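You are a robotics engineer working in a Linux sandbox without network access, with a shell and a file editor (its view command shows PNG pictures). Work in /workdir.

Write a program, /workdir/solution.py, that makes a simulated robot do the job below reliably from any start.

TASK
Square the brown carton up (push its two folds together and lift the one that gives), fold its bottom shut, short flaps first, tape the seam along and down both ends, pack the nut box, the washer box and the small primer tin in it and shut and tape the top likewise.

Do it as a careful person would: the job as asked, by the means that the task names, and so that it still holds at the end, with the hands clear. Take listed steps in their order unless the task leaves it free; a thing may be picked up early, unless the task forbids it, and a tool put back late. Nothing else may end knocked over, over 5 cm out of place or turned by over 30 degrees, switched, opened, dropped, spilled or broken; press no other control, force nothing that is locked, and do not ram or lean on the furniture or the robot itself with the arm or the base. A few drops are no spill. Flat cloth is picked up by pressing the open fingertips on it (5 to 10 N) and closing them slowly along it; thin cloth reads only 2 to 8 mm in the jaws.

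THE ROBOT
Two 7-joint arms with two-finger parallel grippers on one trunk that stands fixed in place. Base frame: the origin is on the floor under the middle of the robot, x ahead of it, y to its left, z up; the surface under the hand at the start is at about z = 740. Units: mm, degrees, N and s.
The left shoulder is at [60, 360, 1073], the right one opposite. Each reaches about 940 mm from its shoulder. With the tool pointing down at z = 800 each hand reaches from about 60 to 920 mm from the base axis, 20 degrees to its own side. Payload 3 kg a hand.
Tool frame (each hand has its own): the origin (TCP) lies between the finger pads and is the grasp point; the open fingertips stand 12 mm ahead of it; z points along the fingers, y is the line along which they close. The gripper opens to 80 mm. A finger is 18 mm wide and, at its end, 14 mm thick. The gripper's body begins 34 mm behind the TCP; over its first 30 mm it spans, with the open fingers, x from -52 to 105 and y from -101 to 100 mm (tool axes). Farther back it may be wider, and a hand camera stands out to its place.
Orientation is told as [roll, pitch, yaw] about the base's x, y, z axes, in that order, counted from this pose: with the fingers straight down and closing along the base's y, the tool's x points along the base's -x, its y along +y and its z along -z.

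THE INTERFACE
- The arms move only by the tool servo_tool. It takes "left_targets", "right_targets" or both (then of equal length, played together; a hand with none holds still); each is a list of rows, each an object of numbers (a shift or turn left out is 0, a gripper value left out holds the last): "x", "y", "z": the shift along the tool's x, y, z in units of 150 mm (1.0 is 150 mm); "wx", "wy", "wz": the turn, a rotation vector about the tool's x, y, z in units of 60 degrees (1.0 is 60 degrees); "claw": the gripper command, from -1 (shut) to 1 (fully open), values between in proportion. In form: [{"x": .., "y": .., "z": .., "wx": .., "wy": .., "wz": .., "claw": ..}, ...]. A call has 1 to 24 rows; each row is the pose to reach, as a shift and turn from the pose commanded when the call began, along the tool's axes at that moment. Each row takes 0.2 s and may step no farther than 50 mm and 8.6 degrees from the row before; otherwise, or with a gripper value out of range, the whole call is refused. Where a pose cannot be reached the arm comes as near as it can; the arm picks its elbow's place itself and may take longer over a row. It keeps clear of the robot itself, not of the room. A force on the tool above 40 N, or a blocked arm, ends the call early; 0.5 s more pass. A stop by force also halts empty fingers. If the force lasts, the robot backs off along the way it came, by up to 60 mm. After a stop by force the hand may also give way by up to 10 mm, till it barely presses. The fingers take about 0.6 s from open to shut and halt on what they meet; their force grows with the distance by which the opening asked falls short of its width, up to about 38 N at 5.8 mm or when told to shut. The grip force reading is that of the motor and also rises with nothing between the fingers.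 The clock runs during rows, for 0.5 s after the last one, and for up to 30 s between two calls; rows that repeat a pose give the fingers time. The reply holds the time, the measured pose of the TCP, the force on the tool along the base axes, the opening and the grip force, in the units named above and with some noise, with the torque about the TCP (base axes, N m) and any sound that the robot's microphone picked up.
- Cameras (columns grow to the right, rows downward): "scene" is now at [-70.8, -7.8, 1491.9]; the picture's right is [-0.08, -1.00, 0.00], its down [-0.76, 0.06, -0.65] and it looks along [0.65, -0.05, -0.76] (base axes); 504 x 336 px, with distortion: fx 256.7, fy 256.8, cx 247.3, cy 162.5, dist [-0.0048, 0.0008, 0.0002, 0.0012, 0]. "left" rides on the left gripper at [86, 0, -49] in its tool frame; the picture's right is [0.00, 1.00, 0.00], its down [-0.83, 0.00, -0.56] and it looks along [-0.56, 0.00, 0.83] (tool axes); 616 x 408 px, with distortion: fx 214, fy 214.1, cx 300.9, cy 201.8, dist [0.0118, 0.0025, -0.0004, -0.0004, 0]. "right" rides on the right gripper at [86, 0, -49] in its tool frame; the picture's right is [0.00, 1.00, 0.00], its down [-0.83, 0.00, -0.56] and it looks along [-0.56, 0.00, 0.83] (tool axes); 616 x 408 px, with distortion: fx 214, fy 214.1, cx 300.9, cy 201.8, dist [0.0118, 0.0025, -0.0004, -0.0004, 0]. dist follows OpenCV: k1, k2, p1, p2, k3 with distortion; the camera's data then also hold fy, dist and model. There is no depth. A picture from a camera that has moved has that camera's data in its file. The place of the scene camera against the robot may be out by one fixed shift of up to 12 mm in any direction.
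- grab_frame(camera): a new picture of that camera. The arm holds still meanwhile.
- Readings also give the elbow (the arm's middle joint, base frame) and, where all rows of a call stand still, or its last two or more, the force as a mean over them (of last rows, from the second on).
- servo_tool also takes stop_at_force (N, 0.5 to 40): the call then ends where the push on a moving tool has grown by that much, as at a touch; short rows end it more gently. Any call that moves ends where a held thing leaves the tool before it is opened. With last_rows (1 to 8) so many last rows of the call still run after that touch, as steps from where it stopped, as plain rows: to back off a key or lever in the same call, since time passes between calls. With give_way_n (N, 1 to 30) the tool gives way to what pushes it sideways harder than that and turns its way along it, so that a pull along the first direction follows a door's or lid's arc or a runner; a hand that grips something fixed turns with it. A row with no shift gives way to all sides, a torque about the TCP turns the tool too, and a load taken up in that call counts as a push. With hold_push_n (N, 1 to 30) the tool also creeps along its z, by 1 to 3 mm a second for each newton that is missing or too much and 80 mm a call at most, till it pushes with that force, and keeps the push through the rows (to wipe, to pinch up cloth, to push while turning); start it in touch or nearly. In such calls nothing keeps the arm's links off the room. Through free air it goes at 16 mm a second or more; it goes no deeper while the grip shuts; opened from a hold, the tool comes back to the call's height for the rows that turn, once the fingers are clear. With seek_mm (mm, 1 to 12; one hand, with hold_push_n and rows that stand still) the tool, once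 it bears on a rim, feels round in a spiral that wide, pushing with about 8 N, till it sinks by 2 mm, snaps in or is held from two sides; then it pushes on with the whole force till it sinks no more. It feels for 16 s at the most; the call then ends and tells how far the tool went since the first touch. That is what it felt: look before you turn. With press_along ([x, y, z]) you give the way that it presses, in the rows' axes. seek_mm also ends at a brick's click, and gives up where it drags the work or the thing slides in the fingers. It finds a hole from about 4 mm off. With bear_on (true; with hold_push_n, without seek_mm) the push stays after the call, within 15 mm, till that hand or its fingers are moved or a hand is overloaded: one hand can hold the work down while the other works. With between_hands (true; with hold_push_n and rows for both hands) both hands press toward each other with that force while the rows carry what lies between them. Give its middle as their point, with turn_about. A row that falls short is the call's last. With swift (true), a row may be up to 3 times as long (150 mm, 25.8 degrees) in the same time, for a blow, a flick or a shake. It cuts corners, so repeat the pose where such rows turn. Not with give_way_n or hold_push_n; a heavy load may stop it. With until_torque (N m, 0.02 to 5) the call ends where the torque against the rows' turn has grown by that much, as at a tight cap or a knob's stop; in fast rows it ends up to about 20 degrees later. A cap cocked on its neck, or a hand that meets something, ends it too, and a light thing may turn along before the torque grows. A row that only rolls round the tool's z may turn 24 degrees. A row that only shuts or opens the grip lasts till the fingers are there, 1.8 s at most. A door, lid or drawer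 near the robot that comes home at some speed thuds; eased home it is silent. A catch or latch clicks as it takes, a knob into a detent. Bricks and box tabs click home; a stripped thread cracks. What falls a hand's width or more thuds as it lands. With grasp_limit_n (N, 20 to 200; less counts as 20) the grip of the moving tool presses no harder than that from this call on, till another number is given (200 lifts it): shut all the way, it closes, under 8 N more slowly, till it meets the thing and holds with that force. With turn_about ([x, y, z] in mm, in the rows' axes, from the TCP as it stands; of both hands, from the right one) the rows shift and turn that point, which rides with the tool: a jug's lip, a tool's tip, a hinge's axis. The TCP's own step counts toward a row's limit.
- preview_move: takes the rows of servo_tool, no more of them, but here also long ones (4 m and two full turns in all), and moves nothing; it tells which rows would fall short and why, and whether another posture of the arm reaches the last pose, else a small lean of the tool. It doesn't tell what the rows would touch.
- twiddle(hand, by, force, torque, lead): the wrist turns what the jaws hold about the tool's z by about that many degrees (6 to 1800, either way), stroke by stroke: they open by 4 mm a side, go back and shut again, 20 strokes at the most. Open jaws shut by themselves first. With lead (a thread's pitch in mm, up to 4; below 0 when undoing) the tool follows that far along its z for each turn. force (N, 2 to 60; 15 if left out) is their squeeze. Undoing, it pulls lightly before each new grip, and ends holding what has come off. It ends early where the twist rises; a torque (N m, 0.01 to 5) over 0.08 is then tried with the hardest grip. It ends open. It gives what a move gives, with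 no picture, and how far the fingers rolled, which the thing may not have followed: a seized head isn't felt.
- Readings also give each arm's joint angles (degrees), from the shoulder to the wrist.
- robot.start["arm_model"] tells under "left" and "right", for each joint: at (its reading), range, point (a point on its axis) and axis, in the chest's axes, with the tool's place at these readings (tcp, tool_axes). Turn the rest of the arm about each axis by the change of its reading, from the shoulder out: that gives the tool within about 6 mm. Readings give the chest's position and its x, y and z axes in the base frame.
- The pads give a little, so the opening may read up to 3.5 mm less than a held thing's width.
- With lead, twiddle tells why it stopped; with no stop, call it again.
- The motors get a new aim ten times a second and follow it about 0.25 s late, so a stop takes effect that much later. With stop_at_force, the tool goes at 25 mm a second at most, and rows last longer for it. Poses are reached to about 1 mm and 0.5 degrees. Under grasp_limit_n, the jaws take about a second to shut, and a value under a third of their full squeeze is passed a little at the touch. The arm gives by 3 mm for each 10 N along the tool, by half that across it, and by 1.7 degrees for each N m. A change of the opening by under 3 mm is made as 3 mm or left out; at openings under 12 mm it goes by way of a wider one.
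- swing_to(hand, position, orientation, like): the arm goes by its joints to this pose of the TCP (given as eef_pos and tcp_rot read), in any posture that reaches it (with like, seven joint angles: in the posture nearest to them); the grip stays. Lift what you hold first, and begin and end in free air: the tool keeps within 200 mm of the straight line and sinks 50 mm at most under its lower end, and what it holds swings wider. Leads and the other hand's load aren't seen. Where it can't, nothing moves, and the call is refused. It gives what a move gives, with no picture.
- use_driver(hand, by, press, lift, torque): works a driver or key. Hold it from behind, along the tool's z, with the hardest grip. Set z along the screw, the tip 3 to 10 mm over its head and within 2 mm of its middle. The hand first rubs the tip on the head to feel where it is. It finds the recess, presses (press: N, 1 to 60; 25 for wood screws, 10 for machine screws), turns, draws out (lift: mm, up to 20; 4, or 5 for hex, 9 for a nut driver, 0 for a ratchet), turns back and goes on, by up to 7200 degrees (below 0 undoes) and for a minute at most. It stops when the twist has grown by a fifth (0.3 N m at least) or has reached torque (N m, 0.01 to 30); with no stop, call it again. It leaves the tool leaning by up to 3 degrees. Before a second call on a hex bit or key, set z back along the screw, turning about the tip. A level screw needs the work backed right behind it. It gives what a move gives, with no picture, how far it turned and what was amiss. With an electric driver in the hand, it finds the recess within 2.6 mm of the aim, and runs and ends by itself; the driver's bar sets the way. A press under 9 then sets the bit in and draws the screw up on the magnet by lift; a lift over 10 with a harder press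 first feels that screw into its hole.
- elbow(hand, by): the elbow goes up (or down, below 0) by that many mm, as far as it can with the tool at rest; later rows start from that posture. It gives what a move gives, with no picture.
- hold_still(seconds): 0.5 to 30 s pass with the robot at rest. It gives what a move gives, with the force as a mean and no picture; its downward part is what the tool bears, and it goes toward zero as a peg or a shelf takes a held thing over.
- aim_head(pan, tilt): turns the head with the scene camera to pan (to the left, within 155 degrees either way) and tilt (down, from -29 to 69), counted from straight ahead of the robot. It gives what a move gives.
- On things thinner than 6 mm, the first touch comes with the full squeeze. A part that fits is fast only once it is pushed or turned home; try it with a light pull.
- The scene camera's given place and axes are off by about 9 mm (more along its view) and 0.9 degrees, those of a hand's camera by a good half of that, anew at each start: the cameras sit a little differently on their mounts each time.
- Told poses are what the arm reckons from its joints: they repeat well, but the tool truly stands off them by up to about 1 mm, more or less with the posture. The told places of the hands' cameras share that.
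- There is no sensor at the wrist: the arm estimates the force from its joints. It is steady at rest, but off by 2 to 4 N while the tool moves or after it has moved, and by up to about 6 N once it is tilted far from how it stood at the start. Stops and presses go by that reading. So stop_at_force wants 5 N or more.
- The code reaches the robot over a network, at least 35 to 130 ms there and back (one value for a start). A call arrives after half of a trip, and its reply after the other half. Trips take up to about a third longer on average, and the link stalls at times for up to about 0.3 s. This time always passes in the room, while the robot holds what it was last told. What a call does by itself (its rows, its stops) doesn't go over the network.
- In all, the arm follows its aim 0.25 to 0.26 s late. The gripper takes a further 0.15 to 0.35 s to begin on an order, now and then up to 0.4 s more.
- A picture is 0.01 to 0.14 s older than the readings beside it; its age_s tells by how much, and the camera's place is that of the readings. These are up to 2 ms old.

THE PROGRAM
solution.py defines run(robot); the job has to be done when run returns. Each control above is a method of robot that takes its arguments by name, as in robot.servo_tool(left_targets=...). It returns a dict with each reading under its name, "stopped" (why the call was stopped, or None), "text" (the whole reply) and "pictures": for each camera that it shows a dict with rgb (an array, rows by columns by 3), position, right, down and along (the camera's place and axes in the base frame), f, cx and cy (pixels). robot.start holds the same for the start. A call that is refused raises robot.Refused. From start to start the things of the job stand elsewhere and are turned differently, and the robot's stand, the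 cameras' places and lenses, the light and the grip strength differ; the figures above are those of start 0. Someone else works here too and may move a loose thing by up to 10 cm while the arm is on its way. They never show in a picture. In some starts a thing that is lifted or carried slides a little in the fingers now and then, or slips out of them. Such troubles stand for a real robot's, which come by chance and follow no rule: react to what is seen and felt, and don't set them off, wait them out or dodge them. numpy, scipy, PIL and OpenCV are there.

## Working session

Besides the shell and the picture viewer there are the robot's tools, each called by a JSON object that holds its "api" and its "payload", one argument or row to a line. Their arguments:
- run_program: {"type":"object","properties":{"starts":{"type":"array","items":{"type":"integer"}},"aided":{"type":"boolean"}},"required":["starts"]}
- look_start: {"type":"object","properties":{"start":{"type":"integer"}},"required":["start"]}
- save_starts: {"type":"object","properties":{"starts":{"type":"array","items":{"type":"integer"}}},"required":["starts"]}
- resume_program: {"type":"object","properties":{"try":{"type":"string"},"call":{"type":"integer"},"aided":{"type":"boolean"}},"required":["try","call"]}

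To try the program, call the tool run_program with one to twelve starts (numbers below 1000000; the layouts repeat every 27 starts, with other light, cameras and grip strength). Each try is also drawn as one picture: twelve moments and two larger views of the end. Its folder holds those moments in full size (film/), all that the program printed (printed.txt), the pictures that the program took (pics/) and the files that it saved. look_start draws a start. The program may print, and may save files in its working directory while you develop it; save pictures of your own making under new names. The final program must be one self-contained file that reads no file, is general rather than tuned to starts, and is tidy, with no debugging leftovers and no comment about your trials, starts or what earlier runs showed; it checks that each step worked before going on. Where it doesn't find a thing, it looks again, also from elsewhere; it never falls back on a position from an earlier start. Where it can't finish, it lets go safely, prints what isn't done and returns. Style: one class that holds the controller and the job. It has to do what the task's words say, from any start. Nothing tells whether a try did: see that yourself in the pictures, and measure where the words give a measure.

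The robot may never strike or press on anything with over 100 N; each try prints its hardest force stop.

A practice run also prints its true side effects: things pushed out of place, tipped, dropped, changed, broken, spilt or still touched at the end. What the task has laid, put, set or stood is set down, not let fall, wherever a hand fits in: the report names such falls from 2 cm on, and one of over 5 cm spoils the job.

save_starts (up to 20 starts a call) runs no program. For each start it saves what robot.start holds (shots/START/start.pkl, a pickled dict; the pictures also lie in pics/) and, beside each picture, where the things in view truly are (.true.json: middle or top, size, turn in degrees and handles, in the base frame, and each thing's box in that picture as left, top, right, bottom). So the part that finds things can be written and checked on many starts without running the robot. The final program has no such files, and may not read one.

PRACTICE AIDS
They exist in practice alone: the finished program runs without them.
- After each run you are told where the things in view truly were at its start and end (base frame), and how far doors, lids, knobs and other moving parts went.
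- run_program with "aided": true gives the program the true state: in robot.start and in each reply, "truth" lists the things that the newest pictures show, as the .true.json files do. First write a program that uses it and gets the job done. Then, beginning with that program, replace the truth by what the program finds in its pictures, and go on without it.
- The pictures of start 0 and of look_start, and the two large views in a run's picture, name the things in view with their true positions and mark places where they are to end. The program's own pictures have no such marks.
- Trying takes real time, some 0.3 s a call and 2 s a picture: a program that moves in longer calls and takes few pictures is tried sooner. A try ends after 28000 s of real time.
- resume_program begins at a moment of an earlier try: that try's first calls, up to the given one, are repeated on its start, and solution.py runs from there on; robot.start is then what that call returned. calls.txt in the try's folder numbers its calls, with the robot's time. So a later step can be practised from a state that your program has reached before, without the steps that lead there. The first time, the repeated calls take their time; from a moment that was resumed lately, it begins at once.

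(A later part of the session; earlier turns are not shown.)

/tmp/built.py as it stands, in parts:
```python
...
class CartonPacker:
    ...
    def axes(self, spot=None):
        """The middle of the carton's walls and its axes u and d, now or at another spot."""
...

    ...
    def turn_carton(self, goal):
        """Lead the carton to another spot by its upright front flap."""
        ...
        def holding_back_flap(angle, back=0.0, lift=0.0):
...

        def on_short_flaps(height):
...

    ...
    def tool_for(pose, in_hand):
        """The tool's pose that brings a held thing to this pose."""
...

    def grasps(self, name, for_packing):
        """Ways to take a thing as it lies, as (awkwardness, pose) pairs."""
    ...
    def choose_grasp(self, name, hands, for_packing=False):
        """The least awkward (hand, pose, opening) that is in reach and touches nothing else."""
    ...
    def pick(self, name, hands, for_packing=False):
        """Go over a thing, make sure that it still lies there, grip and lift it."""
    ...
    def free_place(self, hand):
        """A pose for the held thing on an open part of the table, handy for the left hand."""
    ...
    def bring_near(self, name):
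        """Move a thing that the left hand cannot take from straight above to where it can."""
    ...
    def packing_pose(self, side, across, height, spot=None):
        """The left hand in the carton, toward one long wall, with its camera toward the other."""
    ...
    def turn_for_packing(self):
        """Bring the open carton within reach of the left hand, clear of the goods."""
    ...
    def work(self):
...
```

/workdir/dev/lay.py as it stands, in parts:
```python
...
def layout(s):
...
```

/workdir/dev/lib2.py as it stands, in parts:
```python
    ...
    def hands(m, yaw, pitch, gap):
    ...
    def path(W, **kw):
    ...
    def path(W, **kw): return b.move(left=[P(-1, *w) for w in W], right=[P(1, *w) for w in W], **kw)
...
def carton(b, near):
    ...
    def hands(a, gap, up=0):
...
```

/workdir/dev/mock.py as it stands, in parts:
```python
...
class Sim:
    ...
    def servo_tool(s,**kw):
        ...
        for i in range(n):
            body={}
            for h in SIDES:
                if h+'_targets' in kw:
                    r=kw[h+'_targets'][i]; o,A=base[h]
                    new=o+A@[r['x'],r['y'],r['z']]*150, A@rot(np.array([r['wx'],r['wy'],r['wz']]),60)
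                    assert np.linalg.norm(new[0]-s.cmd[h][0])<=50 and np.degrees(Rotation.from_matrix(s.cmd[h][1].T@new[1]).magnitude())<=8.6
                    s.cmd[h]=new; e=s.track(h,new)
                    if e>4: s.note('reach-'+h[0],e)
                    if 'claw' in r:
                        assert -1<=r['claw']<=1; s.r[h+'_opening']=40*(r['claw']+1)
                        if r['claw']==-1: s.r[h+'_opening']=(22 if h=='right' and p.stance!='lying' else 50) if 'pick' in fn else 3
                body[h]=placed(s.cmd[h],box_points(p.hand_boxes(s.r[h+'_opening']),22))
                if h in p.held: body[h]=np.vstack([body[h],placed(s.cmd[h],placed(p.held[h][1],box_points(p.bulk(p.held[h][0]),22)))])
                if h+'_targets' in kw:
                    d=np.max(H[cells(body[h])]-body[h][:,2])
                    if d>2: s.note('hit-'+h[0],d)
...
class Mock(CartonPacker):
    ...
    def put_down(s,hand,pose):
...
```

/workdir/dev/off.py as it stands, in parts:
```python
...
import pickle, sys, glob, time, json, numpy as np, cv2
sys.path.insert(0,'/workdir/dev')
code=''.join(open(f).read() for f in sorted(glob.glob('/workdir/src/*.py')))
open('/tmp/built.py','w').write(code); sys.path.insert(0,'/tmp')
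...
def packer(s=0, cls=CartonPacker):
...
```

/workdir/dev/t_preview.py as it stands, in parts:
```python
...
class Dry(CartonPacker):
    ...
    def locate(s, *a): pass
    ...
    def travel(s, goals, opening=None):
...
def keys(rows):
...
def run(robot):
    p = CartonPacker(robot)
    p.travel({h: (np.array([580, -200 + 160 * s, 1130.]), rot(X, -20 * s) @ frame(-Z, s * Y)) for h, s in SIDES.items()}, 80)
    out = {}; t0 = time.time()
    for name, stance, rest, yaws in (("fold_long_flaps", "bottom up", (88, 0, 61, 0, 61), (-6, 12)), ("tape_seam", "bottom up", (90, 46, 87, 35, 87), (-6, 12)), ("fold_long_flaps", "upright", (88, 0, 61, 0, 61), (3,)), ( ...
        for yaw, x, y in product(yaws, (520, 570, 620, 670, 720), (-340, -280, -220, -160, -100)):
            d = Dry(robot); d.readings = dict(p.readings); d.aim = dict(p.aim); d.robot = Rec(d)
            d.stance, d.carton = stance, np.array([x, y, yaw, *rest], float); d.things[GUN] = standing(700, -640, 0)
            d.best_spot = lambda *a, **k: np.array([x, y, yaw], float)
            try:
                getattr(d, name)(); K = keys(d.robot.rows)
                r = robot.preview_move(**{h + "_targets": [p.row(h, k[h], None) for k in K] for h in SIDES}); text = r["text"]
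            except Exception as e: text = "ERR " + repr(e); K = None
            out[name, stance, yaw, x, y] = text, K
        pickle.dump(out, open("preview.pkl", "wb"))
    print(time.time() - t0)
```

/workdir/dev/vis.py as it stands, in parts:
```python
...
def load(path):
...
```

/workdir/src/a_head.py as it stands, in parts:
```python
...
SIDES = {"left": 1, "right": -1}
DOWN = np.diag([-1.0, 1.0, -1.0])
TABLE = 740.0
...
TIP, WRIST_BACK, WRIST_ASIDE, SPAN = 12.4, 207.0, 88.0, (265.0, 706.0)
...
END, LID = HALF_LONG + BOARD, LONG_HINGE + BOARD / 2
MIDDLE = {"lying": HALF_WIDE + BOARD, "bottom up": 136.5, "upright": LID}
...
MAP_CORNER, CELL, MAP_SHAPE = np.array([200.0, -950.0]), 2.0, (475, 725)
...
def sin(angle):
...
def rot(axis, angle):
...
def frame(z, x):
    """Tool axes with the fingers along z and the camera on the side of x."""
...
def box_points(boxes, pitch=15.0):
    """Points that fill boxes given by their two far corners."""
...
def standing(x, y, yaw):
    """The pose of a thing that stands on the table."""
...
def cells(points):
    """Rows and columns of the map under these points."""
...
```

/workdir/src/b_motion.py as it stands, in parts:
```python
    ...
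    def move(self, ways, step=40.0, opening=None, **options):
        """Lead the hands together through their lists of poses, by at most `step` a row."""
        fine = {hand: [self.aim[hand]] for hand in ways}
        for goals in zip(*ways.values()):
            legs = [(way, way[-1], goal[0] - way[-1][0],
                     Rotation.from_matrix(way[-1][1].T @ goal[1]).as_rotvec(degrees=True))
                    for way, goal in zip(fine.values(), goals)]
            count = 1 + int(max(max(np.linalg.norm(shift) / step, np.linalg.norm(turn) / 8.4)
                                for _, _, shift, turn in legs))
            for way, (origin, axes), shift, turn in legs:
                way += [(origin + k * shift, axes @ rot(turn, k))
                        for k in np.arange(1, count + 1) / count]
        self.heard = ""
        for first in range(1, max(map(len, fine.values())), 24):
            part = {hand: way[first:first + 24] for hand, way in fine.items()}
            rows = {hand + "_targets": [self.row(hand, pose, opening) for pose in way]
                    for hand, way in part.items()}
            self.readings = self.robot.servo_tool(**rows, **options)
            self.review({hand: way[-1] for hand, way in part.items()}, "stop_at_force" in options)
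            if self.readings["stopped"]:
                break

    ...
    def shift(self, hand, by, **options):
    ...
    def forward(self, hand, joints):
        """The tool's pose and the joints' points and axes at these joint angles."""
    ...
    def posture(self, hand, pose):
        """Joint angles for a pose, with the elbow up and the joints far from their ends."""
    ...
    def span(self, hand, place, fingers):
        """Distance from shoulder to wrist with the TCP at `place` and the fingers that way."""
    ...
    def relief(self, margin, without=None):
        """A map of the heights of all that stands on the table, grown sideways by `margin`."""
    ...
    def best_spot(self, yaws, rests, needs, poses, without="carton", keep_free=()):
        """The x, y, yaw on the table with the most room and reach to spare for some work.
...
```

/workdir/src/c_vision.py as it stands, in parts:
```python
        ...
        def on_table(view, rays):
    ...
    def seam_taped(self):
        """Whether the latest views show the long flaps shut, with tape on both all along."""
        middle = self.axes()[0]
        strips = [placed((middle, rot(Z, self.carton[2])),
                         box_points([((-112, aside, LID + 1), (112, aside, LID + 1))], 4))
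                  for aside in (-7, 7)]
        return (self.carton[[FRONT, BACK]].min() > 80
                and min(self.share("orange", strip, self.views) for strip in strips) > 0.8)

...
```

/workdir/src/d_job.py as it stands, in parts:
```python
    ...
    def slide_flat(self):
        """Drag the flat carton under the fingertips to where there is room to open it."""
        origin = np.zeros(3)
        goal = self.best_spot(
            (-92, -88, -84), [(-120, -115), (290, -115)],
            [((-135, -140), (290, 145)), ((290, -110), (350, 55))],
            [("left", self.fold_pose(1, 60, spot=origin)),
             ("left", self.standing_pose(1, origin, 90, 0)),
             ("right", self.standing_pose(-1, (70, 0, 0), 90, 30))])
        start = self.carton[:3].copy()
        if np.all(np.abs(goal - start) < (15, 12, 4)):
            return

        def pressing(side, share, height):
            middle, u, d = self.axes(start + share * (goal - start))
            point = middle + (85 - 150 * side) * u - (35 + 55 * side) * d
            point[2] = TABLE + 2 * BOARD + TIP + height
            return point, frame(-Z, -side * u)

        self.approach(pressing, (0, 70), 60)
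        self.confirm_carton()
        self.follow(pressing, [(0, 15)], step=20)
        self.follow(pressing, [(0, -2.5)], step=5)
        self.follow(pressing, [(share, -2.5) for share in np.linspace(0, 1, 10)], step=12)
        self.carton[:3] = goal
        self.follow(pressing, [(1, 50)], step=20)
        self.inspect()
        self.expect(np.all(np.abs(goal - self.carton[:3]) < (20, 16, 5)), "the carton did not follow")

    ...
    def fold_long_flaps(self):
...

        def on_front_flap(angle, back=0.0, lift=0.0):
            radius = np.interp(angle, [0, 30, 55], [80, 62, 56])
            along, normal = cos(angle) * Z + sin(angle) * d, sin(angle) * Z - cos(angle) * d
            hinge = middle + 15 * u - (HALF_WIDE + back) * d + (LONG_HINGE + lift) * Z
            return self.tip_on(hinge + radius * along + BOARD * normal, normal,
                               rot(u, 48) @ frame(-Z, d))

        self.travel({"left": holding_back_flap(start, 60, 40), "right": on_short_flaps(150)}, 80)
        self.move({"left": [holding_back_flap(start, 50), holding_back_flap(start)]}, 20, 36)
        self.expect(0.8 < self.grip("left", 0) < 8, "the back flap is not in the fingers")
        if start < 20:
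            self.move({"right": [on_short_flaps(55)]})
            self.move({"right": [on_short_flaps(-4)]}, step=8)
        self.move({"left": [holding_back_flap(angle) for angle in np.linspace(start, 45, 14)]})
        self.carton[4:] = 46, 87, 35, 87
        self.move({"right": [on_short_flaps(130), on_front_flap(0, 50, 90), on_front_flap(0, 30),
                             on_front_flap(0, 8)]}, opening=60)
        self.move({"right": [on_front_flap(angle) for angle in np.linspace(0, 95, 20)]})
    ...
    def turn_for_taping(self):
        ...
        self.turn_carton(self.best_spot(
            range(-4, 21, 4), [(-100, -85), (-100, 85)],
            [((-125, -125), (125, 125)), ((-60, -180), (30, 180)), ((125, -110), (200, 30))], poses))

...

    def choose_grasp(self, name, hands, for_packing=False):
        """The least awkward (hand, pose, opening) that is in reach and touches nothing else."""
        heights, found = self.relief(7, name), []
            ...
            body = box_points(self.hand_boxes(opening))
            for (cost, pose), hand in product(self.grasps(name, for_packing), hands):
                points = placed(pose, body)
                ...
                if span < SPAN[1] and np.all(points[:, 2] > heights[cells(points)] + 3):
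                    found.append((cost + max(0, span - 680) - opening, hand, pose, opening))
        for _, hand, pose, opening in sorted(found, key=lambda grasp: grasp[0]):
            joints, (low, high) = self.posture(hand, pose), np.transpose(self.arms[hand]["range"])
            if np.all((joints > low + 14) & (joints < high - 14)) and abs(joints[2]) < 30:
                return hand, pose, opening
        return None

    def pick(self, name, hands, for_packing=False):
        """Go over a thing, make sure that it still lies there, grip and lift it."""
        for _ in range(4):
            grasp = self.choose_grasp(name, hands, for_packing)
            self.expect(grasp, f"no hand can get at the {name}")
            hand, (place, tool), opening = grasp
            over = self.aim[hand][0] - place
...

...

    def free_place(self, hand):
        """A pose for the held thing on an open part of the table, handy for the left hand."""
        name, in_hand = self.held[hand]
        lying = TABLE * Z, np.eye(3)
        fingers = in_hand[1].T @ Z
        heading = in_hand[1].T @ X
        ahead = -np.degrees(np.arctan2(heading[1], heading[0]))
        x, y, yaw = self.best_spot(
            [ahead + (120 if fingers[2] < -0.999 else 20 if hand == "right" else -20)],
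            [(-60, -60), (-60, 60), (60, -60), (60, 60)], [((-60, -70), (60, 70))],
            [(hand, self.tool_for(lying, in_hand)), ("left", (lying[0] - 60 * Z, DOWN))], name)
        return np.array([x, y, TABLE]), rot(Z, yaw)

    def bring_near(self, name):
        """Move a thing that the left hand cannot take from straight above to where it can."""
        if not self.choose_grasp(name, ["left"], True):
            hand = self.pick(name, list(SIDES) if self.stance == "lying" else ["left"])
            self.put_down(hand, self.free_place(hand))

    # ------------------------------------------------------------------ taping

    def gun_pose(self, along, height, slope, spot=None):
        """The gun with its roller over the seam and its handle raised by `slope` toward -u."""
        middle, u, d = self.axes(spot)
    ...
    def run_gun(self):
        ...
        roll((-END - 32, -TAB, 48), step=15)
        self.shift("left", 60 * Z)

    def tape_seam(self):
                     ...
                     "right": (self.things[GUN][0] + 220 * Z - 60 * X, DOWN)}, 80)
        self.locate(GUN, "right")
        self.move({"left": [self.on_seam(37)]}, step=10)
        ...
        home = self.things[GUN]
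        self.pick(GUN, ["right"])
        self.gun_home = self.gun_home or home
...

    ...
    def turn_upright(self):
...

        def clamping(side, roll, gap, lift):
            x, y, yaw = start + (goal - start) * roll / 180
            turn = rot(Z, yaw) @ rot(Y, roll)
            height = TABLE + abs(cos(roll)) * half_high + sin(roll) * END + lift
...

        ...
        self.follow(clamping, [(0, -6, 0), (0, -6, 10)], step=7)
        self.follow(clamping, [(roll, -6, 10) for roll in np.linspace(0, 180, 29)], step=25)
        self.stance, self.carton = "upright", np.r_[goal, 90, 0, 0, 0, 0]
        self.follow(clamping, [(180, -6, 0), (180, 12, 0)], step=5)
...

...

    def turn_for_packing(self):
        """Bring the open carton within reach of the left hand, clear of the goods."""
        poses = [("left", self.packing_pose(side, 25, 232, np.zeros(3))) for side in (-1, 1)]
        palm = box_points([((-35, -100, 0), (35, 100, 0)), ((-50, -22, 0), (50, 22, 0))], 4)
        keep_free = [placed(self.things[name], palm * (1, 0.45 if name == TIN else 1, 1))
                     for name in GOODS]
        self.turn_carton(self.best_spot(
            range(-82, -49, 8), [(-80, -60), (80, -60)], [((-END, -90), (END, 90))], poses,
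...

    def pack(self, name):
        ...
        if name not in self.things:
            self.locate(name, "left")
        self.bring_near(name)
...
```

```bash
cd /workdir; python3 - <<'E'
import pickle,re,collections
o=pickle.load(open('runs/055_start22/preview.pkl','rb'))
c=collections.Counter(re.sub(r'-?[\d.]+','#',l)[:150] for t,_ in o.values() for l in re.split(r'[\n;]',t))
for k,v in c.most_common(22): print(v,k)
print(o['fold_long_flaps','bottom up',12,520,-280][0][:900])
E
```

```text
228  short by # mm and # degrees
188  another posture of the arm reaches the last pose)
108 every row is in reach
24 right hand would fall short: row #, #, #, #, #, #, # (row #: joint #, # at its end (# is at the shoulder)
21  no clear posture reaches the last pose from here
21  it does with the tool turned by [#, #, #] degrees about the base axes)
19  no clear posture reaches the last pose from here)
18 right hand would fall short: row #, #, #, # (row #: the arm is stretched
14 left hand would fall short: row #, #, #, #, #, #, # (row #: joint #, # at its end (# is at the shoulder)
12 right hand would fall short: row #, #, #, #, #, #, #, #, #, #, #, #, #, #, #, # (row #: joint #, # at its end (# is at the shoulder)
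10 right hand would fall short: row #, #, #, #, #, #, #, #, #, #, #, #, #, #, #, #, #, #, # (row #: joint #, # at its end (# is at the shoulder)
10 right hand would fall short: row #, #, #, #, #, #, #, #, #, #, # (row #: joint #, # at its end (# is at the shoulder)
10 right hand would fall short: row #, #, #, #, #, #, #, #, #, #, # (row #: the arm is stretched
9 left hand would fall short: row #, #, #, #, #, #, #, #, #, #, #, #, #, #, #, #, #, #, # (row #: the arm is stretched
8 right hand would fall short: row #, # (row #: the arm is stretched
6 right hand would fall short: row #, #, #, #, #, #, #, #, #, #, #, # (row #: joint #, # at its end (# is at the shoulder)
6 left hand would fall short: row #, #, #, # (row #: the arm is stretched
6 left hand would fall short: row #, #, #, #, #, #, # (row #: the arm is stretched
6 left hand would fall short: row #, #, #, #, #, #, #, #, #, #, #, # (row #: the arm is stretched
6 right hand would fall short: row # (row #: the arm is stretched
6 right hand would fall short: row #, #, #, #, # (row #: the arm is stretched
6 left hand would fall short: row #, #, #, #, # (row #: joint #, # at its end (# is at the shoulder)
left hand would fall short: row 8, 9, 10, 11, 22, 23, 24 (row 8: the arm would meet the other arm; short by 24.0 mm and 9.0 degrees; no clear posture reaches the last pose from here; it does with the tool turned by [-7.0, 12.0, -6.0] degrees about the base axes)
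```

```bash
cd /workdir; cat > dev/pv.py <<'E'
import pickle,re,sys
o=pickle.load(open(sys.argv[1],'rb'))
def code(t):
    if t.startswith('ERR'): return t[:60] if '-v' in sys.argv else 'ERR'
    out=''
    for l in t.split('\n'):
        m=re.match(r'(\w)\w+ hand would fall short: row ([\d, ]+)\(row (\d+): ([^;]*); short by ([\d.]+) mm and ([\d.]+)',l)
        if m:
            why=m[4]; why='s' if 'stretch' in why else 'J'+''.join(re.findall(r'\d',why.split('(')[0])) if 'joint' in why else 'A' if 'other arm' in why else why[-8:]
            out+=f"{m[1].upper()}{m[3]}{why}:{float(m[5]):.0f}"
    return out or '.'
for g in dict.fromkeys(k[:3] for k in o):
    print(g,sorted({k[4] for k in o if k[:3]==g}))
    for x in sorted({k[3] for k in o if k[:3]==g}): print(' ',x,*[code(v[0]) for k,v in o.items() if k[:4]==(*g,x)],sep=' | ')
print({v[0][:200] for v in o.values() if v[0].startswith('ERR')})
E
python3 dev/pv.py runs/055_start22/preview.pkl
```

```text
('fold_long_flaps', 'bottom up', -6) [-340, -280, -220, -160, -100]
  | 520 | L10A:8R6J27:1 | L11A:15R9J27:97 | R13J27:108 | R14J27:67 | R14J27:28
  | 570 | L11A:22R6J27:1 | L19A:16R9J27:155 | R13J27:121 | R14J27:79 | R14J27:41
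  | 620 | L23A:9R6J27:2 | R6J27:1 | R9J27:87 | R13J27:101 | R14J27:61
  | 670 | R6J27:3 | R6J27:1 | R6J27:1 | R9J27:68 | R13J27:91
  | 720 | L19s:10R6J27:1 | R6J27:1 | R6J27:1 | R6J27:1 | R9J27:150
('fold_long_flaps', 'bottom up', 12) [-340, -280, -220, -160, -100]
  | 520 | L8A:16R8A:2 | L8A:24 | L8A:13 | L23A:27 | .
  | 570 | L8A:12 | L9A:50 | L24A:80 | . | .
  | 620 | L13s:14 | L19s:7 | . | . | .
  | 670 | L13s:24 | L19s:21 | . | . | .
  | 720 | L10s:5R13A:24 | L11s:5 | . | . | .
('tape_seam', 'bottom up', -6) [-340, -280, -220, -160, -100]
  | 520 | R9J27:4 | R8J27:11 | R9J27:3 | R9J27:3 | R9J27:11
  | 570 | R9s:38 | R9J27:5 | R8J27:7 | R9J27:4 | R9J27:10
  | 620 | L3s:23R10s:56 | R9s:51 | R9s:56 | R9s:65 | R9s:53
  | 670 | L3s:52R10s:73 | L2s:3R9s:72 | R9s:63 | R9s:73 | R9s:56
  | 720 | L3s:82R9s:61 | L3s:35R9s:55 | L18s:32R9s:58 | L18s:4R9s:43 | R9s:46
('tape_seam', 'bottom up', 12) [-340, -280, -220, -160, -100]
  | 520 | L2A:18 | . | . | R20t's body:23 | R20J4:42
  | 570 | L4s:31 | . | . | . | .
  | 620 | L4s:56R11s:10 | L2s:5 | . | . | .
  | 670 | L4s:83R11s:57 | L4s:34R11A:57 | R10s:41 | R10s:40 | R10s:44
  | 720 | L3s:112R10s:108 | L4s:65R11s:98 | L4s:19R11s:93 | R10s:92 | R10s:95
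('fold_long_flaps', 'upright', 3) [-340, -280, -220, -160, -100]
  | 520 | L6A:14R6A:3 | L6A:32 | L24A:78 | . | .
  | 570 | L19s:12 | L24A:48 | . | . | .
  | 620 | L19s:22 | . | . | . | .
  | 670 | L19s:33 | . | . | . | .
  | 720 | L11s:17 | L19s:12 | . | . | .
('tape_seam', 'upright', -6) [-340, -280, -220, -160, -100]
  | 520 | R8J27:8 | R9J27:4 | R9J27:4 | R9J27:14 | R9J27:14
  | 570 | R9J27:6 | R9J27:6 | R9J27:5 | R9J27:16 | R9J27:13
  | 620 | L2s:11R9s:57 | R10s:54 | R9J27:8 | R9s:46 | R9s:51
  | 670 | L3s:37R10s:67 | L18s:35R9s:74 | R10s:66 | R9s:72 | R9s:58
  | 720 | L3s:68R9s:60 | L3s:22R9s:55 | L18s:30R9s:61 | L19s:12R9s:44 | R7J27:18
('tape_seam', 'upright', 12) [-340, -280, -220, -160, -100]
  | 520 | . | . | . | . | .
  | 570 | L2s:20 | . | . | . | .
  | 620 | L3s:41R11s:67 | . | . | . | .
  | 670 | L3s:68R10A:64 | L4s:57R10s:46 | R10s:38 | R10s:37 | R10s:40
  | 720 | L4s:98R10s:105 | L4s:50R11s:95 | L3s:5R10s:89 | R10s:89 | R10s:92
('turn_upright', 'bottom up', 0) [-340, -280, -220, -160, -100]
  | 520 | . | . | L20J257:9 | . | .
  | 570 | . | . | . | . | .
  | 620 | L20J27:4 | . | . | . | .
  | 670 | L20s:32 | . | . | R20J27:6 | R20J27:6
  | 720 | L9J2:17 | L20s:32 | . | . | L20J27:5
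('fold_short_flaps', 'upright', -88) [-340, -280, -220, -160, -100]
  | 520 | . | . | . | . | .
  | 570 | . | . | . | . | .
  | 620 | . | . | . | . | .
  | 670 | L8s:29 | . | . | . | .
  | 720 | L8s:67 | L8s:32 | L10s:11 | . | .
('fold_short_flaps', 'upright', -55) [-340, -280, -220, -160, -100]
  | 520 | . | . | . | . | .
  | 570 | . | . | . | . | .
  | 620 | . | . | . | . | .
  | 670 | . | . | . | . | .
  | 720 | L9s:8R18s:11 | R24s:36 | R24s:24 | R24s:23 | R24s:36
('stand_bottom_up', 'lying', -88) [-340, -280, -220, -160, -100]
  | 520 | L20J27:6R18J27:1 | L20J27:7R18J27:2 | L20J56:4R18J27:1 | L20J56:7R18J27:2 | L19J56:3R18J27:1
  | 570 | L18J27:2R18J27:1 | L19J56:4R18J27:1 | L19J56:4R18J27:1 | L18J56:1R18J27:1 | L18J56:1R18J27:2
  | 620 | L18J27:1R18J27:1 | L18J27:1R18J27:1 | L18J27:2R18J27:2 | L18J27:1R18J27:2 | L18J27:1R18J27:1
  | 670 | L18s:7R18J27:1 | L18J27:2R18J27:1 | L18J27:1R18J27:1 | L18J27:1R18J27:1 | L18J27:1R18J27:1
  | 720 | L18s:8R18s:7 | L18s:7R18J27:1 | L18s:7R18J27:1 | L18J27:2R18J27:2 | L18J27:1R18J27:1
set()
```

```bash
cd /workdir; cat > /tmp/t4.py <<'E'
import sys; sys.path.insert(0,'/workdir/dev')
from off import *
import warnings; warnings.simplefilter('ignore')
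o=pickle.load(open('runs/055_start22/preview.pkl','rb')); p=packer(22)
def show(key,h,rows):
    t,K=o[key]; print(key,t[:170])
    for i in rows:
        P=K[i-1][h]; q=p.posture(h,P); print('  ',i,P[0].round(),'z',P[1][:,2],'x',P[1][:,0],q.round().astype(int),round(np.linalg.norm(p.forward(h,q)[0]-P[0])),round(p.span(h,P[0],P[1][:,2])))
show(('tape_seam','bottom up',-6,620,-220),'right',range(6,15))
show(('tape_seam','bottom up',12,620,-220),'right',[7,8,9,10,11,12,20,21,22,24])
show(('fold_long_flaps','bottom up',-6,620,-220),'right',[4,5,6,9,13,16])
show(('stand_bottom_up','lying',-88,570,-220),'right',[12,15,18,20,22])
show(('stand_bottom_up','lying',-88,570,-220),'left',[12,15,18,20,22])
E
python3 /tmp/t4.py; grep -h "roller\|turned\|r95 \|] h " runs/034_start7/printed.txt runs/04[0-3]_start7/printed.txt | grep -v TRUE | cut -c1-170 | head -12; cat dev/p11.py | head -30
```

```text
('tape_seam', 'bottom up', -6, 620, -220) right hand would fall short: row 9, 10, 11, 12, 13, 14, 15, 16, 17, 18, 19, 20 (row 9: the arm is stretched; short by 56.0 mm and 292.0 degrees; another posture of the ar
   6 [ 736. -449.  973.] z [ 0.14  0.63 -0.76] x [-0.53  0.7   0.48] [-12  32  -6  92  47  69  21] 0 599
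   7 [ 772. -344. 1060.] z [ 0.17  0.89 -0.43] x [-0.23  0.46  0.86] [-11  33  -2  85  67  80  45] 0 614
   8 [ 787. -303. 1150.] z [ 0.16  0.95 -0.26] x [-0.12  0.28  0.95] [-11  32   0  79  75  86  60] 0 632
   9 [ 809. -240. 1147.] z [0.1  0.99 0.  ] x [ 0.03 -0.    1.  ] [-11  40   7  74  86  88  68] 0 648
   10 [ 809. -240. 1047.] z [0.1  0.99 0.  ] x [ 0.03 -0.    1.  ] [-11  47   7  75  86  88  60] 0 645
   11 [ 777. -237. 1047.] z [0.1  0.99 0.  ] x [ 0.03 -0.    1.  ] [-11  41   6  85  86  88  56] 0 613
   12 [ 774. -236. 1118.] z [0.1  0.99 0.  ] x [ 0.03 -0.    1.  ] [-11  35   6  85  87  89  62] 0 611
   13 [ 701. -229. 1114.] z [0.1  0.99 0.  ] x [ 0.03 -0.    1.  ] [-10  23   4 104  88  90  55] 0 537
   14 [ 701. -229. 1114.] z [0.1  0.99 0.  ] x [ 0.03 -0.    1.  ] [-10  23   4 104  88  90  55] 0 537
('tape_seam', 'bottom up', 12, 620, -220) every row is in reach
   7 [ 770. -300. 1062.] z [-0.    0.91 -0.4 ] x [-0.25  0.39  0.89] [-9 38 -2 77 65 89 48] 0 640
   8 [ 777. -276. 1148.] z [-0.03  0.95 -0.32] x [-0.19  0.31  0.93] [-8 37 -2 69 69 95 60] 0 661
   9 [ 806. -180. 1147.] z [-0.21  0.98 -0.  ] x [0.03 0.01 1.  ] [ -6  59   7  43  81 103  80] 0 707
   10 [ 806. -180. 1047.] z [-0.21  0.98 -0.  ] x [0.03 0.01 1.  ] [ -6  65   6  46  80 103  71] 0 704
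   11 [ 775. -187. 1047.] z [-0.21  0.98 -0.  ] x [0.03 0.01 1.  ] [ -6  54   4  63  80 102  64] 0 674
   12 [ 772. -188. 1118.] z [-0.21  0.98 -0.  ] x [0.03 0.01 1.  ] [ -7  48   5  64  81 103  69] 0 672
   20 [ 336. -280. 1026.] z [-0.21  0.98 -0.  ] x [-0.92 -0.2   0.34] [-28  -7   3 156  57 108 -45] 0 275
   21 [ 325. -283.  943.] z [-0.21  0.98 -0.  ] x [-0.94 -0.2   0.26] [-23   8  -1 155  55 100 -62] 0 286
   22 [ 400. -267. 1023.] z [-0.21  0.98 -0.  ] x [-0.62 -0.13  0.78] [-19   2   0 147  63 105 -11] 0 326
   24 [ 370. -273. 1021.] z [-0.21  0.98 -0.  ] x [-0.65 -0.14  0.74] [-21  -2   0 151  60 106 -16] 0 301
('fold_long_flaps', 'bottom up', -6, 620, -220) right hand would fall short: row 9, 10, 11, 12, 13, 14, 15, 16, 17, 18, 19, 20, 21, 22, 23, 24 (row 9: joint 2, 7 at its end (1 is at the shoulder); short by 87.0 mm and 
   4 [ 607. -265. 1105.] z [ 0.03  0.41 -0.91] x [-0.84  0.51  0.2 ] [  3  -2   0 118  27  63  25] 0 500
   5 [ 614. -241. 1098.] z [ 0.04  0.42 -0.91] x [-0.43  0.82  0.36] [  3   0   3 117  28  61  57] 0 502
   6 [ 620. -217. 1092.] z [ 0.05  0.44 -0.9 ] x [0.09 0.89 0.44] [ 12   1  -5 117  30  59  89] 0 505
   9 [ 620. -217.  938.] z [ 0.05  0.44 -0.9 ] x [0.09 0.89 0.44] [ 23  14 -14 124  43  44  74] 0 468
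   13 [ 619. -374. 1099.] z [ 0.08  0.74 -0.67] x [0.07 0.67 0.74] [-12   5  -3 114  49  78  62] 0 509
   16 [ 628. -289.  980.] z [ 0.08  0.74 -0.67] x [0.07 0.67 0.74] [ -1  13  -4 121  58  62  55] 0 472
('stand_bottom_up', 'lying', -88, 570, -220) left hand would fall short: row 19, 20, 21, 22, 23, 24 (row 19: joint 5, 6 at its end (1 is at the shoulder); short by 4.0 mm and 12.0 degrees; another posture of the arm
   12 [ 575. -406.  848.] z [ 0.13  0.97 -0.2 ] x [-0.63  0.24  0.74] [-26  38   0 116  68  88 -16] 0 491
   15 [ 577. -351.  887.] z [ 0.09  0.97 -0.23] x [-0.46  0.24  0.85] [-20  30   0 121  70  86  -1] 0 466
   18 [ 588. -350.  928.] z [-0.07  0.96 -0.26] x [0.13 0.26 0.96] [-18  29  -2 114  63  92  41] 0 500
   20 [ 593. -350.  918.] z [-0.17  0.96 -0.22] x [0.5  0.28 0.82] [-13  35  -7 107  61 100  65] 0 530
   22 [ 595. -350.  879.] z [-0.23  0.96 -0.17] x [0.73 0.28 0.62] [ -8  44 -13 101  63 106  79] 0 556
('stand_bottom_up', 'lying', -88, 570, -220) left hand would fall short: row 19, 20, 21, 22, 23, 24 (row 19: joint 5, 6 at its end (1 is at the shoulder); short by 4.0 mm and 12.0 degrees; another posture of the arm
   12 [563. -64. 848.] z [ 0.2  -0.96 -0.2 ] x [-0.61 -0.28  0.74] [  1  42  31 115 115  48 -27] 0 480
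   15 [568. -89. 887.] z [ 0.16 -0.96 -0.23] x [-0.44 -0.27  0.85] [  6  38  29 113 112  45  -7] 0 489
   18 [579. -89. 928.] z [-0.   -0.97 -0.26] x [ 0.14 -0.25  0.96] [ 10  34  23 110  97  51  45] 0 506
   20 [584. -89. 918.] z [-0.1  -0.97 -0.22] x [ 0.52 -0.24  0.82] [ 10  37  20 106  91  58  71] 0 527
   22 [586. -89. 879.] z [-0.16 -0.97 -0.17] x [ 0.75 -0.23  0.62] [ 17  43  11 102  93  67  86] 0 548
[44] turned FL[-1.9 11.6 -1.3] FR[ -2.2 -11.6   3.1] qL[-2, 49, 35, 100, 83, 52, 87] qR[-18, 49, -1, 88, 56, 107, 86]
[98] h FL[-2.8  1.1  3. ] FR[-1.8  0.7  3.8] qL[56, 22, 2, 112, -94, 54, -51] qR[3, 15, 4, 121, 34, 47, 71]
[112] r95 FL[-0.8  4.4  1.4] FR[-3.1 -0.7  6.4] qL[62, 38, 3, 91, -84, 77, -99] qR[-3, 21, 1, 115, 55, 64, 51]
def run(robot):
    b = Base(robot)
    m, yaw, u = carton(b, -80); b.top = V(m[0], m[1], 930)
    for k in range(3):
        try: b.state("x", ("scene", "left")); pack(b, m, u, "tin"); break
        except Fault: b.grip("left", 80)
    m, yaw, u = carton(b, -80)
    fold_short(b, m, u)
    turn_carton(b, m, yaw, V(625, -230, m[2]), 2); b.top = V(625, -230, 930)
    m, yaw, u = carton(b, 0)
    fold_long(b, m, u)
```

```bash
cd /workdir; cat > dev/ed.py <<'E'
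"""tiny edit helper for the src files"""
import glob
def sub(old,new,count=1):
    hits=[p for p in glob.glob('/workdir/src/*.py') if old in open(p).read()]
    assert len(hits)==1,(len(hits),old[:70]); s=open(hits[0]).read()
    assert count==0 or s.count(old)==count,(s.count(old),old[:70]); open(hits[0],'w').write(s.replace(old,new))
def method(name,new):
    import re
    for p in glob.glob('/workdir/src/*.py'):
        s=open(p).read(); m=re.search(r'^(    @staticmethod\n)?    def %s\(.*?(?=^    def |^    @|^    # ---|^\n\ndef |^\ndef |\Z)'%name,s,re.S|re.M)
        if m: open(p,'w').write(s[:m.start()]+(new.rstrip('\n')+'\n\n' if new else '')+s[m.end():]); return
    raise KeyError(name)
E
python3 - <<'E'
import sys; sys.path.insert(0,'/workdir/dev')
from ed import *
sub("max(map(len, fine.values())), 24)","max(map(len, fine.values())), 20)"); sub("first + 24]","first + 20]")
method('best_spot','''    def best_spot(self, region, yaws, rests, needs, poses, without="carton"):
        """The x, y, yaw in a region with the most room and reach to spare for some work.

        In the axes of the spot: `rests` are points that have to be over the table, `needs`
        rectangles that have to be free, and `poses` (hand, pose) pairs to be reached.
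        """
        free = (self.relief(0, without) < TABLE + 1) & self.on_table.any(0)
        room = CELL * (cv2.distanceTransform(np.uint8(free), cv2.DIST_L2, 5)
                       - cv2.distanceTransform(np.uint8(~free), cv2.DIST_L2, 5))
        spots = box_points([region], 6) @ np.eye(2, 3)
        needs, found = box_points(needs, 20) @ np.eye(2, 3), []
        for yaw in yaws:
            turn = rot(Z, yaw)
            off_middle = np.linalg.norm(spots - spots.mean(0), axis=1) + 3 * abs(yaw - np.mean(yaws))
            spare = [room[cells(spots[:, None] + needs @ turn.T)].min(1), 50 - off_middle / 6,
                     spots[:, 0] + np.min(np.array(rests) @ turn[0, :2]) - self.table_edge]
            for hand, (place, tool) in poses:
                span = self.span(hand, spots + turn @ place, turn @ tool[:, 2])
                spare += [1.5 * (SPAN[1] - span) + 10, span - SPAN[0] + 20]
            risk = np.exp(-np.array(spare) / 12).sum(0)
            found.append((risk.min(), *spots[risk.argmin(), :2], yaw))
        return np.array(min(found)[1:])

    def park(self, *hands):
        """Take hands high up to their own sides, out of the way."""
        self.travel({hand: (np.array([520, 400 * SIDES[hand] - 100, TABLE + 330]),
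                            frame(-Z, SIDES[hand] * Y - X)) for hand in hands}, 80)
''')
sub('''            (-92, -88, -84), [(-120, -115), (290, -115)],
            [((-135, -140), (290, 145)), ((290, -110), (350, 55))],
''','''            ((510, -320), (730, -20)), (-92, -88, -84), [(-120, -115), (290, -115)],
            [((-250, -30), (-150, 30)), ((-150, -140), (290, 145)), ((290, -110), (360, 55))],
''')
sub('''            range(-4, 21, 4), [(-100, -85), (-100, 85)],
            [((-125, -125), (125, 125)), ((-60, -180), (30, 180)), ((125, -110), (200, 30))], poses))''','''            ((565, -185), (685, -115)), (-2, 2, 6, 10), [(-100, -85), (-100, 85)],
            [((-125, -125), (125, 125)), ((-35, -210), (35, 210)), ((125, -110), (200, 30))], poses))''')
sub('''        start = self.carton[:3].copy()
        half_high = (MIDDLE["bottom up"] + LID) / 2 + 1
        goal = self.best_spot(
            [0], [(-115, 0)], [((-150, -90), (150, 90)), ((-110, -200), (110, 200))],
            [("left", (np.array([0, 100, TABLE + 70]), frame(-Y, Z))),
             ("left", (np.array([-60, 100, TABLE + 70]), DOWN))])
''','''        x, y, yaw = self.carton[:3]
        half_high = (MIDDLE["bottom up"] + LID) / 2 + 1
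''')
sub("            x, y, yaw = start + (goal - start) * roll / 180\n","")
sub("np.r_[goal, 90, 0, 0, 0, 0]","np.array([x, y, yaw, 90, 0, 0, 0, 0])")
sub("[(roll, -6, 10) for roll in np.linspace(0, 180, 29)], step=25)","[(roll, -6, 10 + 20 * sin(roll)) for roll in np.linspace(0, 180, 29)],\n                    step=25)")
method('turn_for_packing','''    def turn_for_packing(self):
        """Bring the open carton within reach of the left hand, clear of the goods."""
        poses = [("left", self.packing_pose(side, 25, 232, np.zeros(3))) for side in (-1, 1)]
        self.turn_carton(self.best_spot(
            ((490, -230), (670, -110)), (-82, -76, -70), [(-80, -60), (80, -60)],
            [((-END - 65, -90), (END, 90))], poses))
''')
sub('''        middle = self.axes()[0]
        self.travel({"right": (np.array([middle[0], middle[1] - 260, TABLE + 330]),
                               frame(-Z, -Y) @ rot(Y, -20))})
        if name not in self.things:
            self.locate(name, "left")
''','''        self.park("right")
''')
method('free_place','''    def free_place(self, hand):
        """A pose for the held thing on an open part of the table, handy for the left hand."""
        name, in_hand = self.held[hand]
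        place, tool = self.tool_for(standing(0, 0, 0), in_hand)
        heading = np.degrees(np.arctan2(tool[1, 0], tool[0, 0]))
        corners = (-55, -65), (55, 65)
        return standing(*self.best_spot(
            ((470, 125), (810, 305)), np.array([165, 180, 195]) - 20 * SIDES[hand] - heading,
            box_points([corners], 999), [corners],
            [(hand, (place, tool)), ("left", (TABLE * Z, DOWN))], name))
''')
method('bring_near','''    def bring_near(self, name):
        """Move a thing that is in the carton's way, or that the left hand cannot take from above."""
        flat = self.stance == "lying"
        if (flat and self.things[name][0][1] < 85) or not self.choose_grasp(name, ["left"], True):
            hand = "left" if self.choose_grasp(name, ["left"]) or not flat else "right"
            self.park(*SIDES.keys() - {hand})
            self.pick(name, hand)
            self.put_down(hand, self.free_place(hand))
            self.park(hand)
''')
sub("def pick(self, name, hands,","def pick(self, name, hand,"); sub("grasp = self.choose_grasp(name, hands, for_packing)","grasp = self.choose_grasp(name, hand, for_packing)")
sub("hand, (place, tool), opening = grasp","(place, tool), opening = grasp"); sub("step=12)\n        return hand\n","step=12)\n")
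sub('["left"], True','"left", True',2); sub('name, ["left"])','name, "left")'); sub('GUN, ["right"])','GUN, "right")',2)
sub("def choose_grasp(self, name, hands,","def choose_grasp(self, name, hand,"); sub("awkward (hand, pose, opening)","awkward (pose, opening)")
sub("for (cost, pose), hand in product(self.grasps(name, for_packing), hands):","for cost, pose in self.grasps(name, for_packing):")
sub("- opening, hand, pose, opening))","- opening, pose, opening))"); sub("for _, hand, pose, opening in sorted","for _, pose, opening in sorted"); sub("return hand, pose, opening","return pose, opening")
sub('''        self.shift("left", 60 * Z)
''','''        self.shift("right", 60 * Z - 20 * u - 150 * d)
        self.shift("left", 60 * Z)
''')
sub('''        self.travel({"left": holding_back_flap(start, 60, 40), "right": on_short_flaps(150)}, 80)
''','''        self.travel({"left": holding_back_flap(start, 60, 40)}, 80)
''')
sub('''        if start < 20:
''','''        self.travel({"right": on_short_flaps(130)}, 80)
        if start < 20:
''')
E
sed -i "s/if e>4: s.note('reach-'+h\[0\],e)/if e>4: s.note('reach-'+h[0],e)\n                    if e>30: s.q[h]=p.posture(h,new)/" dev/mock.py
cat > dev/mockall.sh <<'E'
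cd /workdir; export OMP_NUM_THREADS=1 OPENBLAS_NUM_THREADS=1; (python3 dev/mock.py $(seq 0 13) > /tmp/m1 2>&1 & python3 dev/mock.py $(seq 14 26) > /tmp/m2 2>&1; wait); cat /tmp/m1 /tmp/m2 | sed 's/hands@fold_short_flaps=1[12]//; s/hands@fold_long_flaps=\(1[0-4]\|[0-9]\b\)//; s/hands@\(travel:\)\?run_gun=[0-5]\b//g; s/  */ /g'
E
bash dev/mockall.sh; python3 -c "
import sys; sys.path.insert(0,'dev')
from lay import layout
T=layout(2); print([(k,T[k]['centre'],T[k]['yaw']) for k in ('nut box','washer box','small primer tin','brown carton')])"
```

```text
0 edge356 t470 [[617,-173,-88],[619,-238,-88],[622,-185,10],[571,-167,-76],[611,-185,10]] 
1 edge420 t496 [('l','was',[732,218]),[587,-191,-88],[590,-256,-88],[628,-185,10],[565,-173,-76],[616,-185,10]] 
2 edge474 t41 [('l','nut',[637,212])] FAILED bring the washer box within reach: no hand can get at the washer box
3 edge468 t489 [('l','was',[786,148]),[659,-149,-88],[661,-214,-88],[628,-185,10],[600,-144,-76],[616,-185,10]] 
4 edge484 t514 [('l','was',[595,270]),('l','sma',[792,259]),[659,-196,-88],[661,-261,-88],[628,-185,10],[600,-144,-82],[616,-185,10]] 
5 edge460 t512 [('l','was',[649,235]),('l','sma',[732,125]),[659,-161,-88],[661,-226,-88],[628,-185,10],[577,-184,-82],[616,-185,10]] 
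6 edge342 t502 [('l','was',[661,177]),[558,-196,-92],[555,-261,-92],[594,-185,10],[560,-184,-76],[576,-185,10]] hit-r@run_gun=62 
7 edge436 t520 [('l','nut',[679,253]),('l','was',[548,270]),[629,-208,-88],[631,-273,-88],[628,-185,10],[571,-173,-82],[616,-185,10]] 
8 edge476 t476 [[623,-191,-84],[630,-255,-84],[628,-185,10],[595,-167,-70],[616,-185,10]] 
9 edge410 t474 [[611,-102,-92],[609,-167,-92],[622,-185,10],[571,-161,-76],[611,-185,10]] 
10 edge416 t492 [('l','nut',[548,253]),[623,-173,-88],[625,-238,-88],[628,-185,10],[571,-161,-76],[616,-185,10]] 
11 edge412 t513 [('l','nut',[536,264]),('l','was',[774,160]),[629,-126,-88],[631,-191,-88],[628,-185,10],[571,-161,-76],[611,-185,10]] 
12 edge394 t495 [('l','was',[738,177]),[635,-155,-92],[633,-220,-92],[628,-185,10],[571,-173,-76],[611,-185,10]] 
13 edge372 t540 [('l','nut',[542,241]),('l','was',[798,264]),[599,-173,-88],[601,-238,-88],[616,-185,10],[571,-161,-76],[599,-185,10]] 
14 edge368 t516 [('l','nut',[655,247]),('l','was',[536,142]),[569,-202,-84],[576,-267,-84],[605,-185,10],[542,-184,-76],[588,-185,10]] hit-r@run_gun=31
15 edge462 t471 [[730,-114,-92],[728,-179,-92],[628,-185,10],[577,-179,-82],[616,-185,10]] reach-l@travel:fold_short_flaps=16 reach-l@fold_short_flaps=85 
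16 edge438 t517 [('l','nut',[697,253]),('l','was',[673,125]),[611,-185,-88],[613,-250,-88],[628,-185,10],[577,-161,-76],[616,-185,10]] 
17 edge482 t528 [('l','nut',[685,259]),('l','sma',[565,288]),[730,-108,-92],[728,-173,-92],[628,-185,10],[595,-161,-82],[616,-185,10]] reach-l@travel:fold_short_flaps=13 reach-l@fold_short_flaps=11 
18 edge410 t517 [('l','nut',[703,241]),('l','was',[673,125]),[599,-132,-88],[601,-197,-88],[628,-185,10],[571,-167,-76],[616,-185,10]] 
19 edge510 t493 [('l','nut',[637,282]),[694,-149,-92],[692,-214,-92],[634,-185,10],[624,-127,-82],[634,-185,6]] reach-l@fold_short_flaps=63 
20 edge472 t494 [('l','was',[667,264]),[641,-191,-84],[648,-255,-84],[628,-185,10],[595,-156,-76],[616,-185,10]] 
21 edge356 t539 [('l','nut',[643,218]),('l','was',[500,253]),('l','sma',[786,253]),[605,-167,-92],[603,-232,-92],[628,-185,10],[571,-161,-76],[611,-185,10]] 
22 edge528 t510 [('l','nut',[738,247]),('l','was',[709,125]),[676,-173,-88],[679,-238,-88],[651,-185,6],[629,-133,-82],[662,-115,-2]] 
23 edge464 t511 [('l','nut',[643,218]),('l','was',[798,270]),[653,-144,-88],[655,-208,-88],[628,-185,10],[600,-139,-76],[616,-185,10]] 
24 edge452 t487 [[605,-138,-84],[612,-202,-84],[628,-185,10],[577,-167,-82],[616,-185,10]] 
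25 edge516 t522 [('l','nut',[613,288]),('l','was',[780,282]),[682,-138,-88],[685,-203,-88],[634,-185,10],[635,-110,-76],[662,-115,-2]] 
26 edge414 t525 [('r','was',[488,166]),('l','sma',[679,235]),[676,-179,-92],[674,-244,-92],[628,-185,10],[542,-207,-76],[616,-185,10]] reach-l@travel:fold_short_flaps=4 reach-l@fold_short_flaps=52 
[('nut box', [582.0, 5.0, 759.0], 82.0), ('washer box', [792.0, 94.0, 756.0], 147.0), ('small primer tin', [742.0, 3.0, 760.0], -155.0), ('brown carton', [690.0, -265.0, 742.0], -90.0)]
```

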